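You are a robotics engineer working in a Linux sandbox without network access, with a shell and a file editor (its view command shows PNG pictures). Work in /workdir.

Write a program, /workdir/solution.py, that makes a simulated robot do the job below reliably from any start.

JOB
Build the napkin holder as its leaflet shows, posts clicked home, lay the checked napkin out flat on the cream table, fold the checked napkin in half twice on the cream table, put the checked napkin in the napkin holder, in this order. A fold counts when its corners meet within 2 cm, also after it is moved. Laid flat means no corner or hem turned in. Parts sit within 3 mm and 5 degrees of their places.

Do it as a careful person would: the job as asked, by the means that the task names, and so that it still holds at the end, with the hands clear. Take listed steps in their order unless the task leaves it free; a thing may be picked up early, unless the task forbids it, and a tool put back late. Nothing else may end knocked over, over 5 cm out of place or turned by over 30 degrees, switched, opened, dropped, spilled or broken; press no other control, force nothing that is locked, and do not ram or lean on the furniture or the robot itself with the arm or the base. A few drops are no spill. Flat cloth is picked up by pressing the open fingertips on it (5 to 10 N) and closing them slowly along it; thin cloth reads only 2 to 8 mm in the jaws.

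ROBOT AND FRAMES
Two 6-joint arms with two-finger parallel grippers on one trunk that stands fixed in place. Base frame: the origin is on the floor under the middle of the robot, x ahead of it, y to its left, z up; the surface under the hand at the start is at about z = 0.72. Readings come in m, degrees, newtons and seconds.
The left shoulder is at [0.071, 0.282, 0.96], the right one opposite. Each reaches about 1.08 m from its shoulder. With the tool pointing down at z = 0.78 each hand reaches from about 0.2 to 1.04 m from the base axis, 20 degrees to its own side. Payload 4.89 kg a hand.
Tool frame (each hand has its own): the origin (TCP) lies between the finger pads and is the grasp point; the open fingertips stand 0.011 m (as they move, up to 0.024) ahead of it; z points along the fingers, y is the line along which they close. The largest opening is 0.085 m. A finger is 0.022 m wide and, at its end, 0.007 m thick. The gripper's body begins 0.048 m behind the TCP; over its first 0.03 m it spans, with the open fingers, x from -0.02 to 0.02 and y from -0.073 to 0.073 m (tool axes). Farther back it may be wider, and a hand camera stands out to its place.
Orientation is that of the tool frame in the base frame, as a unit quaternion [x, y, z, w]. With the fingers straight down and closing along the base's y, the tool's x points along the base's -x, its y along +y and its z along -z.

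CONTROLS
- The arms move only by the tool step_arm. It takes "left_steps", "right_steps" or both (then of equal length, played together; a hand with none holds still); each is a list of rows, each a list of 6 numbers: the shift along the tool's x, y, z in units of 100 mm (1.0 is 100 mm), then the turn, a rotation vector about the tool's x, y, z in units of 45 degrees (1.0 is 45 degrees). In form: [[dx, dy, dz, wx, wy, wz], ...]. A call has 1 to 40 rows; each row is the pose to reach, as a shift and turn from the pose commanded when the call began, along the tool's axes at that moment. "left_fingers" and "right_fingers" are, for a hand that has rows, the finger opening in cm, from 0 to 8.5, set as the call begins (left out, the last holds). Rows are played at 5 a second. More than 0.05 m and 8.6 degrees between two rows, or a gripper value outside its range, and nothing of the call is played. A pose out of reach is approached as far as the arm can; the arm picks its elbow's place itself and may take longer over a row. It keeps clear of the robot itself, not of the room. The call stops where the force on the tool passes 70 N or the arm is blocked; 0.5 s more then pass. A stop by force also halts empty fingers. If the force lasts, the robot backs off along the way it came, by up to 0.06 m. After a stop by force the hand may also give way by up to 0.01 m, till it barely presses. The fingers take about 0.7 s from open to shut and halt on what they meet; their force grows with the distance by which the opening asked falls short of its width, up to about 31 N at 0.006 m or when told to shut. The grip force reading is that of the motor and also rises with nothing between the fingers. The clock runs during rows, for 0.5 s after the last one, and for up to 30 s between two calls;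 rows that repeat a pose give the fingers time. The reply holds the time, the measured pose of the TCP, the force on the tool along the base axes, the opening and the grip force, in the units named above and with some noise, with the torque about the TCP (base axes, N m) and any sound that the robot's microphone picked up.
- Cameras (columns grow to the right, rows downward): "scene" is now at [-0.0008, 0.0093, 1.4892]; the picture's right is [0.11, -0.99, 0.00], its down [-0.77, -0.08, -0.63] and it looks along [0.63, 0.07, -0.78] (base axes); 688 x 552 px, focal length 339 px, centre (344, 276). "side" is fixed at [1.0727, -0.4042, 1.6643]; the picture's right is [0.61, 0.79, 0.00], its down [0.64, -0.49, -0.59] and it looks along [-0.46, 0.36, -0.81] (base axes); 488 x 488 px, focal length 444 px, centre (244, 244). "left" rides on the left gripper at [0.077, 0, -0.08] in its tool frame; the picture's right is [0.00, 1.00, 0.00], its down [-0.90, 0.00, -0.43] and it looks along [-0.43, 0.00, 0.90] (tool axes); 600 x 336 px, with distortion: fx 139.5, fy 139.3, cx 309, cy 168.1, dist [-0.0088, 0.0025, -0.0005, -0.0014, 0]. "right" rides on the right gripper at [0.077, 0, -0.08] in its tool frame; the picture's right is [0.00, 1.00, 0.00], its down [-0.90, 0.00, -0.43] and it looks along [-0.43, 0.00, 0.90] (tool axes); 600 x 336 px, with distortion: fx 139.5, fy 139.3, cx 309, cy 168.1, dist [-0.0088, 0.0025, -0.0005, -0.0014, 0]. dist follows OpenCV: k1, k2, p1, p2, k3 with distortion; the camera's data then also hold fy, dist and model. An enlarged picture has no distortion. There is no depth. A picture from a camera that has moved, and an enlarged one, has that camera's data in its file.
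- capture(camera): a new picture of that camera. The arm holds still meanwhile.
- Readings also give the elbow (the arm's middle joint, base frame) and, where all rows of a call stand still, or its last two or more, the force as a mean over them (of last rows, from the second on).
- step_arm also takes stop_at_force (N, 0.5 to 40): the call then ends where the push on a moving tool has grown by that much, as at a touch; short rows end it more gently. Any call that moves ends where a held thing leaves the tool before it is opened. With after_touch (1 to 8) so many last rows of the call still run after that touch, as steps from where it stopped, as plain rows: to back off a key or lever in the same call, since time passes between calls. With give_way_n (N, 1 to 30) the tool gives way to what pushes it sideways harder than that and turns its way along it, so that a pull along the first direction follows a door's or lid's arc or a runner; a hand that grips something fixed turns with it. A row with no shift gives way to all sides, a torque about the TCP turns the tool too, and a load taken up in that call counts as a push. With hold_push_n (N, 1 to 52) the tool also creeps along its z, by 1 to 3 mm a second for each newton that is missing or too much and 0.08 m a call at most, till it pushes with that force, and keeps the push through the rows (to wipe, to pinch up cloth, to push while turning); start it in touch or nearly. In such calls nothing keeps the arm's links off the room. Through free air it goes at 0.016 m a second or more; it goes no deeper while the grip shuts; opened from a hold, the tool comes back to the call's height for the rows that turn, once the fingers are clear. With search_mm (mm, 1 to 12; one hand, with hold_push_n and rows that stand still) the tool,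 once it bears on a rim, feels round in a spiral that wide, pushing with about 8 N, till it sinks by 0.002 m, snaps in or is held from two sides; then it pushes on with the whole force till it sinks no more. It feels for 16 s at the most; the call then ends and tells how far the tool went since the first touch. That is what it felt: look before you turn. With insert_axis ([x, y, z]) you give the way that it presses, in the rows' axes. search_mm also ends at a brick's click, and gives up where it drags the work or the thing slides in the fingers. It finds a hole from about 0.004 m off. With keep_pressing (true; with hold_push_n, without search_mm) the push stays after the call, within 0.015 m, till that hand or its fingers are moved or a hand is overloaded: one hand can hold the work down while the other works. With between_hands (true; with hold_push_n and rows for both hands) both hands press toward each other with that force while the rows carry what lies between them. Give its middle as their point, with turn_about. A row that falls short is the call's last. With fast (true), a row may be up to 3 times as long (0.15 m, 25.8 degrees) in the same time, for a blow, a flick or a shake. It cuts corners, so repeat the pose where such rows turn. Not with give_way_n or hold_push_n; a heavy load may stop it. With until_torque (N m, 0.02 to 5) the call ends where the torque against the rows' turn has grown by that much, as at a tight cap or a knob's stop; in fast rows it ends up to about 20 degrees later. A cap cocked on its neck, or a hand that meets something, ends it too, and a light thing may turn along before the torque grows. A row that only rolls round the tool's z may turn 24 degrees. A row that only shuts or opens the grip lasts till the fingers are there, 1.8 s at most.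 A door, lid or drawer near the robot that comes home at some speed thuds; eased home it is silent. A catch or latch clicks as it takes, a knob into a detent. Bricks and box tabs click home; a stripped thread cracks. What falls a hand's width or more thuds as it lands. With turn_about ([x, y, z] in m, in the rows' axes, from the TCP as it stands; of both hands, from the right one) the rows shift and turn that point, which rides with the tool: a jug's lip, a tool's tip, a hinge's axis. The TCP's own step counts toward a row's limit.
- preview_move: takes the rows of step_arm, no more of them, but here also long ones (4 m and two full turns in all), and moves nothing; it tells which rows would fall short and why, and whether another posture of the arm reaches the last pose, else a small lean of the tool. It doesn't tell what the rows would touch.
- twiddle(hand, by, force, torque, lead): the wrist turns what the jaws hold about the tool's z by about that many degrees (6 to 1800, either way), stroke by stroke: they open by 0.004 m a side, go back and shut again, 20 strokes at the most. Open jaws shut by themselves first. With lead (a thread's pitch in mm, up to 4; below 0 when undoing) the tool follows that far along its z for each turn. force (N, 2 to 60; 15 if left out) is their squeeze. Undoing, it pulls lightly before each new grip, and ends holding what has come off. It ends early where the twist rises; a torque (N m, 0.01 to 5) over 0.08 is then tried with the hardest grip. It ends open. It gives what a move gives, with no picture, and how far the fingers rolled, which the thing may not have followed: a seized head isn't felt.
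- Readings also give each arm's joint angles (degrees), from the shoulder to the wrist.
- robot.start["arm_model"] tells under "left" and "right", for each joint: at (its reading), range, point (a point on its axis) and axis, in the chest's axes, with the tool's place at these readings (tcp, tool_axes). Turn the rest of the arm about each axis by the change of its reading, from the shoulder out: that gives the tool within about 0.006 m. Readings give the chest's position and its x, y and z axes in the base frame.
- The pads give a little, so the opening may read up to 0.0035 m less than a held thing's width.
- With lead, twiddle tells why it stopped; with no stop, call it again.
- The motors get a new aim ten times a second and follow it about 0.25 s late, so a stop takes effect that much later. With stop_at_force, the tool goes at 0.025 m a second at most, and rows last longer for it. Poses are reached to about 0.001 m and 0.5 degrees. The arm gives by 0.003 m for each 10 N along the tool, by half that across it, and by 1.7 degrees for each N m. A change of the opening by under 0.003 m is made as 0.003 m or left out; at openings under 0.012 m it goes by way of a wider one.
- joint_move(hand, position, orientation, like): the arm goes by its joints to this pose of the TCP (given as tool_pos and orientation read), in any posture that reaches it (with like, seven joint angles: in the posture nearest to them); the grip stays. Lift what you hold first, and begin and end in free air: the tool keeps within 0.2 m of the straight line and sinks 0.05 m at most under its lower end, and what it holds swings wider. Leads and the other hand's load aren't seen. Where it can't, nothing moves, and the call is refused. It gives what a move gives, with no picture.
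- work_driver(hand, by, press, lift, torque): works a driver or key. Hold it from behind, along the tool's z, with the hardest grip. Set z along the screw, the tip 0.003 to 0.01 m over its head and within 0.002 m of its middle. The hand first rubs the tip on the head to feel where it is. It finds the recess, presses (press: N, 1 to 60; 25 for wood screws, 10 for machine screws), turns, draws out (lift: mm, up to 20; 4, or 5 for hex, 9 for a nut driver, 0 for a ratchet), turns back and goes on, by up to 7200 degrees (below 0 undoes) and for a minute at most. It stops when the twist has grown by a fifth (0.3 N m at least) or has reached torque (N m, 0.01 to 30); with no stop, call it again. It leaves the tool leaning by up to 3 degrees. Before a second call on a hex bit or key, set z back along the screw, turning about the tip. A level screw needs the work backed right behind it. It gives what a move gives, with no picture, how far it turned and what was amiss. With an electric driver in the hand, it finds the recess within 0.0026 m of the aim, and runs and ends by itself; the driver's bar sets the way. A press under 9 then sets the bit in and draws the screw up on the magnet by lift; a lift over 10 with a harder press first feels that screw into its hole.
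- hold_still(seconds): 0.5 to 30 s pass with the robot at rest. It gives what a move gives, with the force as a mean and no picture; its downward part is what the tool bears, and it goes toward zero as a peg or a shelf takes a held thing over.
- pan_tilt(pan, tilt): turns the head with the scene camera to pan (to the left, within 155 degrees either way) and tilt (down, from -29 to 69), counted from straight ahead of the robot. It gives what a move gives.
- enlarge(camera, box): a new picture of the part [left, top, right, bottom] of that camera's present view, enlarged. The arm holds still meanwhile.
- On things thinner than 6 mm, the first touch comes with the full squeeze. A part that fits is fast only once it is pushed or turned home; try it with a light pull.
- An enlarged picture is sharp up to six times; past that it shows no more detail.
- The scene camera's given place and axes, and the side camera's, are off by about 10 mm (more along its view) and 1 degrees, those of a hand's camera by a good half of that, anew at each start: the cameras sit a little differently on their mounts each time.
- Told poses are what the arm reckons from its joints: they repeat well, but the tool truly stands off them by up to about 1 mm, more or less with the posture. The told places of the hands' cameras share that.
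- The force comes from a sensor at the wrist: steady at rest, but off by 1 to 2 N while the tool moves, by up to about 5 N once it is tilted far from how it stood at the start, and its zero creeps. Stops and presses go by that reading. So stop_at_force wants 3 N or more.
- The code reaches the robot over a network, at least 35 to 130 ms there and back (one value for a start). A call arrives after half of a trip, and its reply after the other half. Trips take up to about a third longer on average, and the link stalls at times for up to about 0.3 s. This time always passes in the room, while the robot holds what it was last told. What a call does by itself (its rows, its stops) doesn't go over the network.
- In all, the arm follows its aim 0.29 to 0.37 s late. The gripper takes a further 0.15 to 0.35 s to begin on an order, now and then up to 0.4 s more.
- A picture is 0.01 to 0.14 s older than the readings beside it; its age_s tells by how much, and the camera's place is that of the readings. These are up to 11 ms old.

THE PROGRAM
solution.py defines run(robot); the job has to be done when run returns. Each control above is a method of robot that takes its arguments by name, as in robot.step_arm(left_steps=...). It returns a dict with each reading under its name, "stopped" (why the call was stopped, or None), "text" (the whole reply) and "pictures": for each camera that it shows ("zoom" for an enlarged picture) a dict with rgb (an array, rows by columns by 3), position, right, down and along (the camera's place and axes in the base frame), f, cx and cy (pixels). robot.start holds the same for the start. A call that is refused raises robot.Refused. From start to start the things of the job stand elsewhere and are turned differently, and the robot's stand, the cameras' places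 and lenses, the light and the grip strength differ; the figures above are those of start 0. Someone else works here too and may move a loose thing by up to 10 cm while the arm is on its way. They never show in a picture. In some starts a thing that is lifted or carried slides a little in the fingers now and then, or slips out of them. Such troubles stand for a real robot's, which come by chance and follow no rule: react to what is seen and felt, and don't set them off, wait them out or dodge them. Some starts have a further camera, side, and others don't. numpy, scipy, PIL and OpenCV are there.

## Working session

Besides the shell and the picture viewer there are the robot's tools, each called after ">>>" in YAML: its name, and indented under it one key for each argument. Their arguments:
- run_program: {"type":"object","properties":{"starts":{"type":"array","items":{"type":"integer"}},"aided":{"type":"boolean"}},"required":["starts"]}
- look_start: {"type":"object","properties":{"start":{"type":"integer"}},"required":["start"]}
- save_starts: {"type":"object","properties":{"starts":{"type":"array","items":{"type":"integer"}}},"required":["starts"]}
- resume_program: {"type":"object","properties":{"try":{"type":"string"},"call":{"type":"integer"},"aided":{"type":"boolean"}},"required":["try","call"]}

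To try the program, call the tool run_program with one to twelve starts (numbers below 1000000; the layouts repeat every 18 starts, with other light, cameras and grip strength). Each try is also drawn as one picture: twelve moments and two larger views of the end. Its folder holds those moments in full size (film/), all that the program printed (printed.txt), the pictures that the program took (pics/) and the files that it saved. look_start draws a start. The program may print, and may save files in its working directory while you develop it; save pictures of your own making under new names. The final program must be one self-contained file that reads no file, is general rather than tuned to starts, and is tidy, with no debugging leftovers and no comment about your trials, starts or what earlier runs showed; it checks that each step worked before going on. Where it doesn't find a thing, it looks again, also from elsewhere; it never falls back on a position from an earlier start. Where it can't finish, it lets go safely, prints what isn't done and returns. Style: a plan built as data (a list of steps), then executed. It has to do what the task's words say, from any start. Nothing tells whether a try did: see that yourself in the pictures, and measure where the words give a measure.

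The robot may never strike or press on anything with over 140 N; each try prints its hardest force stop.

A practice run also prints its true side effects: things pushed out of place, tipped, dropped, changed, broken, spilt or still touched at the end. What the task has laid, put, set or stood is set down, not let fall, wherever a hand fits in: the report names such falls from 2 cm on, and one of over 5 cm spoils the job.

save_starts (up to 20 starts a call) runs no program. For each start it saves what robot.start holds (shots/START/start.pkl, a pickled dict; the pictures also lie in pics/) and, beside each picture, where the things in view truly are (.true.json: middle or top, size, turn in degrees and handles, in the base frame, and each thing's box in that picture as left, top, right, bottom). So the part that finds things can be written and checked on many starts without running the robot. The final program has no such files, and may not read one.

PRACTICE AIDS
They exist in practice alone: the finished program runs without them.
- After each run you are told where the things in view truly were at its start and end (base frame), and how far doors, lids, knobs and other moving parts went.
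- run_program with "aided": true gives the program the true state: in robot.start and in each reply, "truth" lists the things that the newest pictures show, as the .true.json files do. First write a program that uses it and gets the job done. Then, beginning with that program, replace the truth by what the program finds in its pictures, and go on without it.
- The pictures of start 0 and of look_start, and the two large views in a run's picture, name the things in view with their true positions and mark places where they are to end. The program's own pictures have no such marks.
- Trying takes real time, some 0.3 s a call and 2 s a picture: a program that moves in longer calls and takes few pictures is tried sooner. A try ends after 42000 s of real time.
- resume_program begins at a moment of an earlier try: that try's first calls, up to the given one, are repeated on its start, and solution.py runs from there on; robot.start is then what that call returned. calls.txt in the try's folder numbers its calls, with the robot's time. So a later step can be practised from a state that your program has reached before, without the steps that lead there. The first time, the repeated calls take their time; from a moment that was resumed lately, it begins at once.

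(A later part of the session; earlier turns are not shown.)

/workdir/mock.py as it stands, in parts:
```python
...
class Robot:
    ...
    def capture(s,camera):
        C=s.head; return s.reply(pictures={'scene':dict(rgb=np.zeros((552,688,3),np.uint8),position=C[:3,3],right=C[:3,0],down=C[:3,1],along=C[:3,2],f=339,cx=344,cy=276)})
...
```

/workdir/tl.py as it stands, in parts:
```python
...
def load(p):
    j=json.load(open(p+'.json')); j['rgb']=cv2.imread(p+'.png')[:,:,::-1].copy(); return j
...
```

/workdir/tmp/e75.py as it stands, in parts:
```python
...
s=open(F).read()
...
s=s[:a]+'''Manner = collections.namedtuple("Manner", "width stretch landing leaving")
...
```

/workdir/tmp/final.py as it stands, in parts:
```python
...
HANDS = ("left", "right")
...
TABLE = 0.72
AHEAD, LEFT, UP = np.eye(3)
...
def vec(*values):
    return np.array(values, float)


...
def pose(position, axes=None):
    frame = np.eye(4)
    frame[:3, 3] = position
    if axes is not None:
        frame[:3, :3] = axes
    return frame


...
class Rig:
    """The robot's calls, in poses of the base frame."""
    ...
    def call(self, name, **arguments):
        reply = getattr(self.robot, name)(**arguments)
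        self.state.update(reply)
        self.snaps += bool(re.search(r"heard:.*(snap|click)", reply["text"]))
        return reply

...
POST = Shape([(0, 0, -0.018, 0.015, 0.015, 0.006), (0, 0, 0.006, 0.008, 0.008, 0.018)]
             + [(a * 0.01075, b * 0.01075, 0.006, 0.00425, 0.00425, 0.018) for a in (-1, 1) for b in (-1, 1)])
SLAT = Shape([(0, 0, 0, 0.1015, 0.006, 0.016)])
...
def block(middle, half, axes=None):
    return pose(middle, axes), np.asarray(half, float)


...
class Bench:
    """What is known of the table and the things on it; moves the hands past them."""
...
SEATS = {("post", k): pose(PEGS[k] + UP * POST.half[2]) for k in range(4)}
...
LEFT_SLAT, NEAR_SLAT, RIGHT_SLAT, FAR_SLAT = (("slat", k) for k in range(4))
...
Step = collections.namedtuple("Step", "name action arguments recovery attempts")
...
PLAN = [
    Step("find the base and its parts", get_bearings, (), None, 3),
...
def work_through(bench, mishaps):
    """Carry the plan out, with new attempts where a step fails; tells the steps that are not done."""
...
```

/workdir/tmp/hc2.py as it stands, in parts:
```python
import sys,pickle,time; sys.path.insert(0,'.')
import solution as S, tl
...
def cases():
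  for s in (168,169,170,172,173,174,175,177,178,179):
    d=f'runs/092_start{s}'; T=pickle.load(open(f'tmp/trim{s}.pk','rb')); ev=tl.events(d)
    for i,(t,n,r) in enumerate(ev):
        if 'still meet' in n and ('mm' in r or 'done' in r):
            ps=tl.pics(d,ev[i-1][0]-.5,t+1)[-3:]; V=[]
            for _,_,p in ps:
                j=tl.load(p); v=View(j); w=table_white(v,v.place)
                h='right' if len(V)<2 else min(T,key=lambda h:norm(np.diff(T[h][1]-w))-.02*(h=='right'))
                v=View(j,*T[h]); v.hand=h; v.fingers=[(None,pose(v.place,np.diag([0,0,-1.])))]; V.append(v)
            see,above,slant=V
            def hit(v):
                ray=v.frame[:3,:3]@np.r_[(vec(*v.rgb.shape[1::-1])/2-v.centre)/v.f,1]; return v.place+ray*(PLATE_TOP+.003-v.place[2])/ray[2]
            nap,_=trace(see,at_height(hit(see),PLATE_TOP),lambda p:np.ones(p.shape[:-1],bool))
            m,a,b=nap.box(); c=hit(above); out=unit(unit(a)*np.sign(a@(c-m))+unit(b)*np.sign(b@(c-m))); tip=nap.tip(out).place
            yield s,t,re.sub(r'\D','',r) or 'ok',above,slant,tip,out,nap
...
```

```bash
cd /workdir && export OMP_NUM_THREADS=1 OPENBLAS_NUM_THREADS=1; cat > tmp/wrap.py <<'E'

import pickle
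class Revived:
    def __init__(self, robot, start): self._r, self.start = robot, start
    def __getattr__(self, n): return getattr(self._r, n)
class TimeUp(Exception): pass
def run(robot):
    t0 = time.time(); call = Rig.call
    def capped(self, *a, **k):
        if time.time() - t0 > 300: raise TimeUp()
        return call(self, *a, **k)
    Rig.call = capped
    n, B, heap = (191, vec(.84, -.205, TABLE), vec(.856, .144, TABLE)) if robot.start['t'] > 310 else (186, vec(.639, -.105, TABLE), vec(.677, .295, TABLE))
    start = dict(pickle.load(open('/workdir/shots/0/start.pkl', 'rb'))); start.update({k: v for k, v in robot.start.items() if k != 'pictures'})
    start.update({k: v for k, v in robot.hold_still(seconds=1).items() if k != 'pictures'})
    start['pictures'] = {h: robot.capture(camera=h)['pictures'][h] for h in HANDS}
    b = Bench(Revived(robot, start))
    for h, (trim, white) in pickle.load(open(f'/workdir/tmp/trim{n}.pk', 'rb')).items(): b.eyes[h].trim, b.eyes[h].white = trim, white
    b.holder = pose(B + UP * .012); b.fitted = {s: (POST if s[0] == 'post' else SLAT) for s in SEATS if s not in (NEAR_SLAT, FAR_SLAT)}; b.back = B[0] + .147
    b.table = np.array([B + vec(x, y, 0) for x, y in ((-.245, -1.2), (.32, -1.2), (.32, .66), (-.245, .66))]); b.heap = block(heap, (.11, .13, .07))
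    PLAN[:] = [Step('take stock', take_stock, (), None, 2)] + PLAN[7:9]
    try: print('undone', work_through(b, (Trouble,)), 'real', round(time.time() - t0))
    except TimeUp: print('test cut off')
E
cat tmp/final.py tmp/wrap.py > solution.py && python3 -c "import solution; print([s.name for s in solution.PLAN[7:9]])"
sed -e 's/092_start/093_start/' -e "s#sys.path.insert(0,'.')#sys.path[:0]=['tmp/h93','.']#" -e 's/(168,169,170,172,173,174,175,177,178,179)/(185,190,180,182,183,184,188)/' tmp/hc2.py > tmp/hc293.py; (nohup python3 tmp/hc293.py > tmp/hc293.log 2>&1 &)
```

```text
['slide the near slat in', 'slide the far slat in']
```

>>> resume_program:
  try: "093_start191"
  call: 222

```text
start 191: the program ran to its end; ended at 480 s after 89 calls; force stops 0; side effects: none; picture: runs/094_start191/film.png
truly, at the start (base frame, m): oak slat middle [0.658, -0.175, 0.736], turned -89.0 degrees; oak slat middle [0.62, -0.31, 0.736], turned -91.0 degrees; oak slat middle [0.843, -0.386, 0.736], turned 10.0 degrees; oak slat middle [0.838, -0.555, 0.736], turned -152.0 degrees; grooved post middle [0.665, -0.618, 0.735], turned -56.0 degrees; grooved post middle [0.702, -0.53, 0.735], turned 2.0 degrees; grooved post middle [0.791, -0.447, 0.744], turned -85.0 degrees; grooved post middle [0.692, -0.428, 0.735], turned 23.0 degrees; checked napkin middle [0.856, 0.144, 0.743], its own corners [[0.797, 0.176, 0.723], [0.845, 0.055, 0.723], [0.957, 0.051, 0.721], [0.863, 0.279, 0.721]], 25% lying open; cream table top [0.935, -0.52, 0.72], turned -90.0 degrees; napkin holder top [0.84, -0.205, 0.732], turned -90.0 degrees
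truly, at the end (base frame, m): oak slat middle [0.841, -0.095, 0.76], turned 0.0 degrees; oak slat middle [0.839, -0.315, 0.76], turned 0.0 degrees; oak slat middle [0.729, -0.204, 0.76], turned -90.0 degrees; oak slat middle [0.95, -0.206, 0.76], turned 90.0 degrees; grooved post middle [0.95, -0.096, 0.756], turned 180.0 degrees; grooved post middle [0.949, -0.316, 0.756], turned 180.0 degrees; grooved post middle [0.73, -0.095, 0.756], turned 0.0 degrees; grooved post middle [0.729, -0.315, 0.756], turned -89.0 degrees; checked napkin middle [0.856, 0.144, 0.743], its own corners [[0.797, 0.176, 0.723], [0.845, 0.055, 0.723], [0.957, 0.051, 0.721], [0.863, 0.279, 0.721]], 25% lying open; cream table top [0.935, -0.52, 0.72], turned -90.0 degrees; napkin holder top [0.84, -0.205, 0.732], turned -90.0 degrees; napkin holder middle [0.84, -0.205, 0.73], turned -90.0 degrees; napkin holder leaflet middle [1.098, -0.38, 0.853], turned -87.0 degrees
335 s, take stock: done
430 s, slide the near slat in: done
480 s, slide the far slat in: done
undone [] real 180
```

```bash
cd /workdir && cp tmp/final.py solution.py && diff tmp/v093/solution.py solution.py; cat tmp/hc293.log; grep -n -i -E "truth|open\(|imwrite|pickle|dbg|note\(|TimeUp" solution.py; sed -n 1,24p solution.py; grep -h -c "slipped" runs/093_start*/printed.txt | tr '\n' ' '; grep -h "slipped" runs/093_start*/printed.txt | sed 's/.*: //' | sort | uniq -c; grep -h "did not catch" runs/093_start*/printed.txt | wc -l
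```

```text
19c19
< PATIENCE = 15000
---
> PATIENCE = 36000
870c870
<         self.fitted, self.loose, self.clicked = {}, [], set()
---
>         self.fitted, self.loose, self.clicked, self.fumbles = {}, [], set(), 0
1237a1238,1252
> def end_shift(view, frame):
>     """How far a slat's frame is off along its length, if its colour ends sharply elsewhere than the frame has it."""
>     mask, shifts = colour_maps(view)[SLAT], np.linspace(-0.036, 0.036, 73)
>     height = UP * (abs(frame[2, :3]) @ SLAT.half)
> 
>     def oak(reach):
>         middles = frame[:3, 3] + np.outer(shifts + reach, frame[:3, 0])
>         return np.minimum(*(lookup(view, mask, middles + side * height, np.nan) for side in (1, -1)))
> 
>     steps = np.nansum([oak(end * (SLAT.half[0] - 0.002)) - oak(end * (SLAT.half[0] + 0.002)) for end in (1, -1)], axis=0)
>     if steps.max() < max(0, steps[abs(shifts) < 0.0035].max()) + 0.7:
>         return 0.0
>     return shifts[ndimage.gaussian_filter1d(steps, 1.5).argmax()]
> 
> 
1243a1259,1261
>     shift = end_shift(view, frame) if shape is SLAT else 0.0
>     if shift:
>         frame, share = fit_flat([view], shape, frame @ pose(AHEAD * shift), others=others)
1355a1374
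>         return bool(rig.state["stopped"])
1360c1379
<     feel(along * 0.006)
---
>     backed_up = feel(along * 0.006)
1362c1381,1383
<     feel(-across * 0.007)
---
>     if not feel(-across * 0.007) and not backed_up:
>         rig.nudge(hand, UP * 0.03, speed=0.06)
>         return False
1521c1542,1544
<                 waiting = taken @ pose(-UP * 0.13)
---
>                 waiting, lengthwise = taken @ pose(-UP * 0.13), (given - taken)[0]
>                 if min(abs(lengthwise[3]), abs(lengthwise[3] + TIP * lengthwise[2])) < 0.026:
>                     continue
1528c1551
<     """Set one of the slats that have fallen flat on its edge again."""
---
>     """Set one of the slats that have fallen flat on its edge again, in another way after each failed hand-over."""
1530,1531c1553,1554
<     plan = next(((part, *way) for part in parts for way in hand_overs(bench, part)), None)
<     if plan is None:
---
>     plans = list(itertools.islice(((part, *way) for part in parts for way in hand_overs(bench, part)), 1 + 4 * bench.fumbles))
>     if not plans:
1533c1556
<     part, (giver, flat_grip), here, given, grip, taken, rest = plan
---
>     part, (giver, flat_grip), here, given, grip, taken, rest = plans[-1]
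1549a1573
>         bench.fumbles += 1
2827,2834c2851,2858
<     Step("click the far left post home", fit_part, (("post", 0),), sort_out_parts, 6),
<     Step("click the far right post home", fit_part, (("post", 3),), sort_out_parts, 6),
<     Step("click the near left post home", fit_part, (("post", 1),), sort_out_parts, 6),
<     Step("click the near right post home", fit_part, (("post", 2),), sort_out_parts, 6),
<     Step("slide the left slat in", fit_part, (LEFT_SLAT,), sort_out_parts, 6),
<     Step("slide the right slat in", fit_part, (RIGHT_SLAT,), sort_out_parts, 6),
<     Step("slide the near slat in", fit_part, (NEAR_SLAT,), sort_out_parts, 6),
<     Step("slide the far slat in", fit_part, (FAR_SLAT,), sort_out_parts, 6),
---
>     Step("click the far left post home", fit_part, (("post", 0),), sort_out_parts, 10),
>     Step("click the far right post home", fit_part, (("post", 3),), sort_out_parts, 10),
>     Step("click the near left post home", fit_part, (("post", 1),), sort_out_parts, 10),
>     Step("click the near right post home", fit_part, (("post", 2),), sort_out_parts, 10),
>     Step("slide the left slat in", fit_part, (LEFT_SLAT,), sort_out_parts, 10),
>     Step("slide the right slat in", fit_part, (RIGHT_SLAT,), sort_out_parts, 10),
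>     Step("slide the near slat in", fit_part, (NEAR_SLAT,), sort_out_parts, 10),
>     Step("slide the far slat in", fit_part, (FAR_SLAT,), sort_out_parts, 10),
185 1522.0 ok right above 10 rise 8 slant 1 -> 15
190 1364.0 27 right above 10 rise 18 slant 0 -> 27
190 3202.0 ok right above 0 rise 3 slant 0 -> 5
180 3147.0 39 right above 0 rise 28 slant 1 -> 40
180 3806.0 ok right above 9 rise 10 slant 12 -> 17
182 3840.0 53 left above 0 rise 16 slant 0 -> 23
182 4610.0 20 left above 21 rise 12 slant 19 -> 27
182 5542.0 ok left above 0 rise 11 slant 51 -> 51
183 1145.0 ok right above 11 rise 8 slant 8 -> 16
184 918.0 ok right above 15 rise 1 slant 0 -> 15
188 956.0 21 right above 14 rise 8 slant 21 -> 21
188 2113.0 45 right above 7 rise 5 slant 45 -> 45
188 5525.0 41 right above 35 rise 16 slant 23 -> 41
188 6236.0 ok right above 13 rise 2 slant 20 -> 20
import collections
import copy
import functools
import itertools
import re
import time

import cv2
import numpy as np
from scipy import ndimage
from scipy.spatial.transform import Rotation

HANDS = ("left", "right")
SIDES = {"left": 1, "right": -1}
TABLE = 0.72
AHEAD, LEFT, UP = np.eye(3)
DOWN = np.diag([-1.0, 1.0, -1.0])
TIP = 0.024
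PATIENCE = 36000


class Trouble(Exception):
    """A step did not work out."""

0 3 1 1 0 0 0 2 1 0 0 1       5 the cloth has slipped from the fingers
      4 the part has slipped in or out of the fingers
62
```

View /workdir/runs/094_start191/film.png

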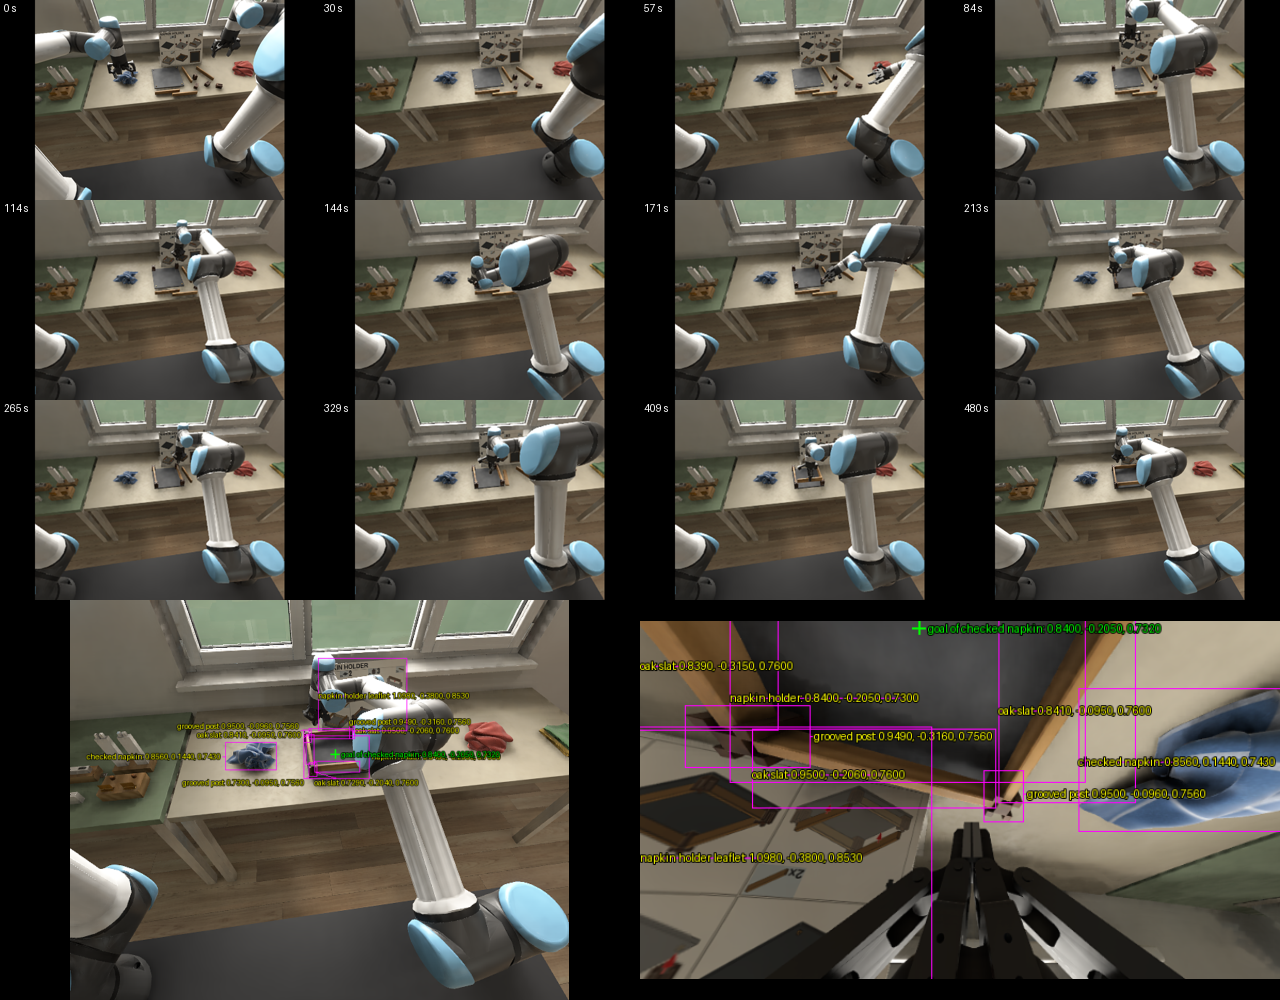

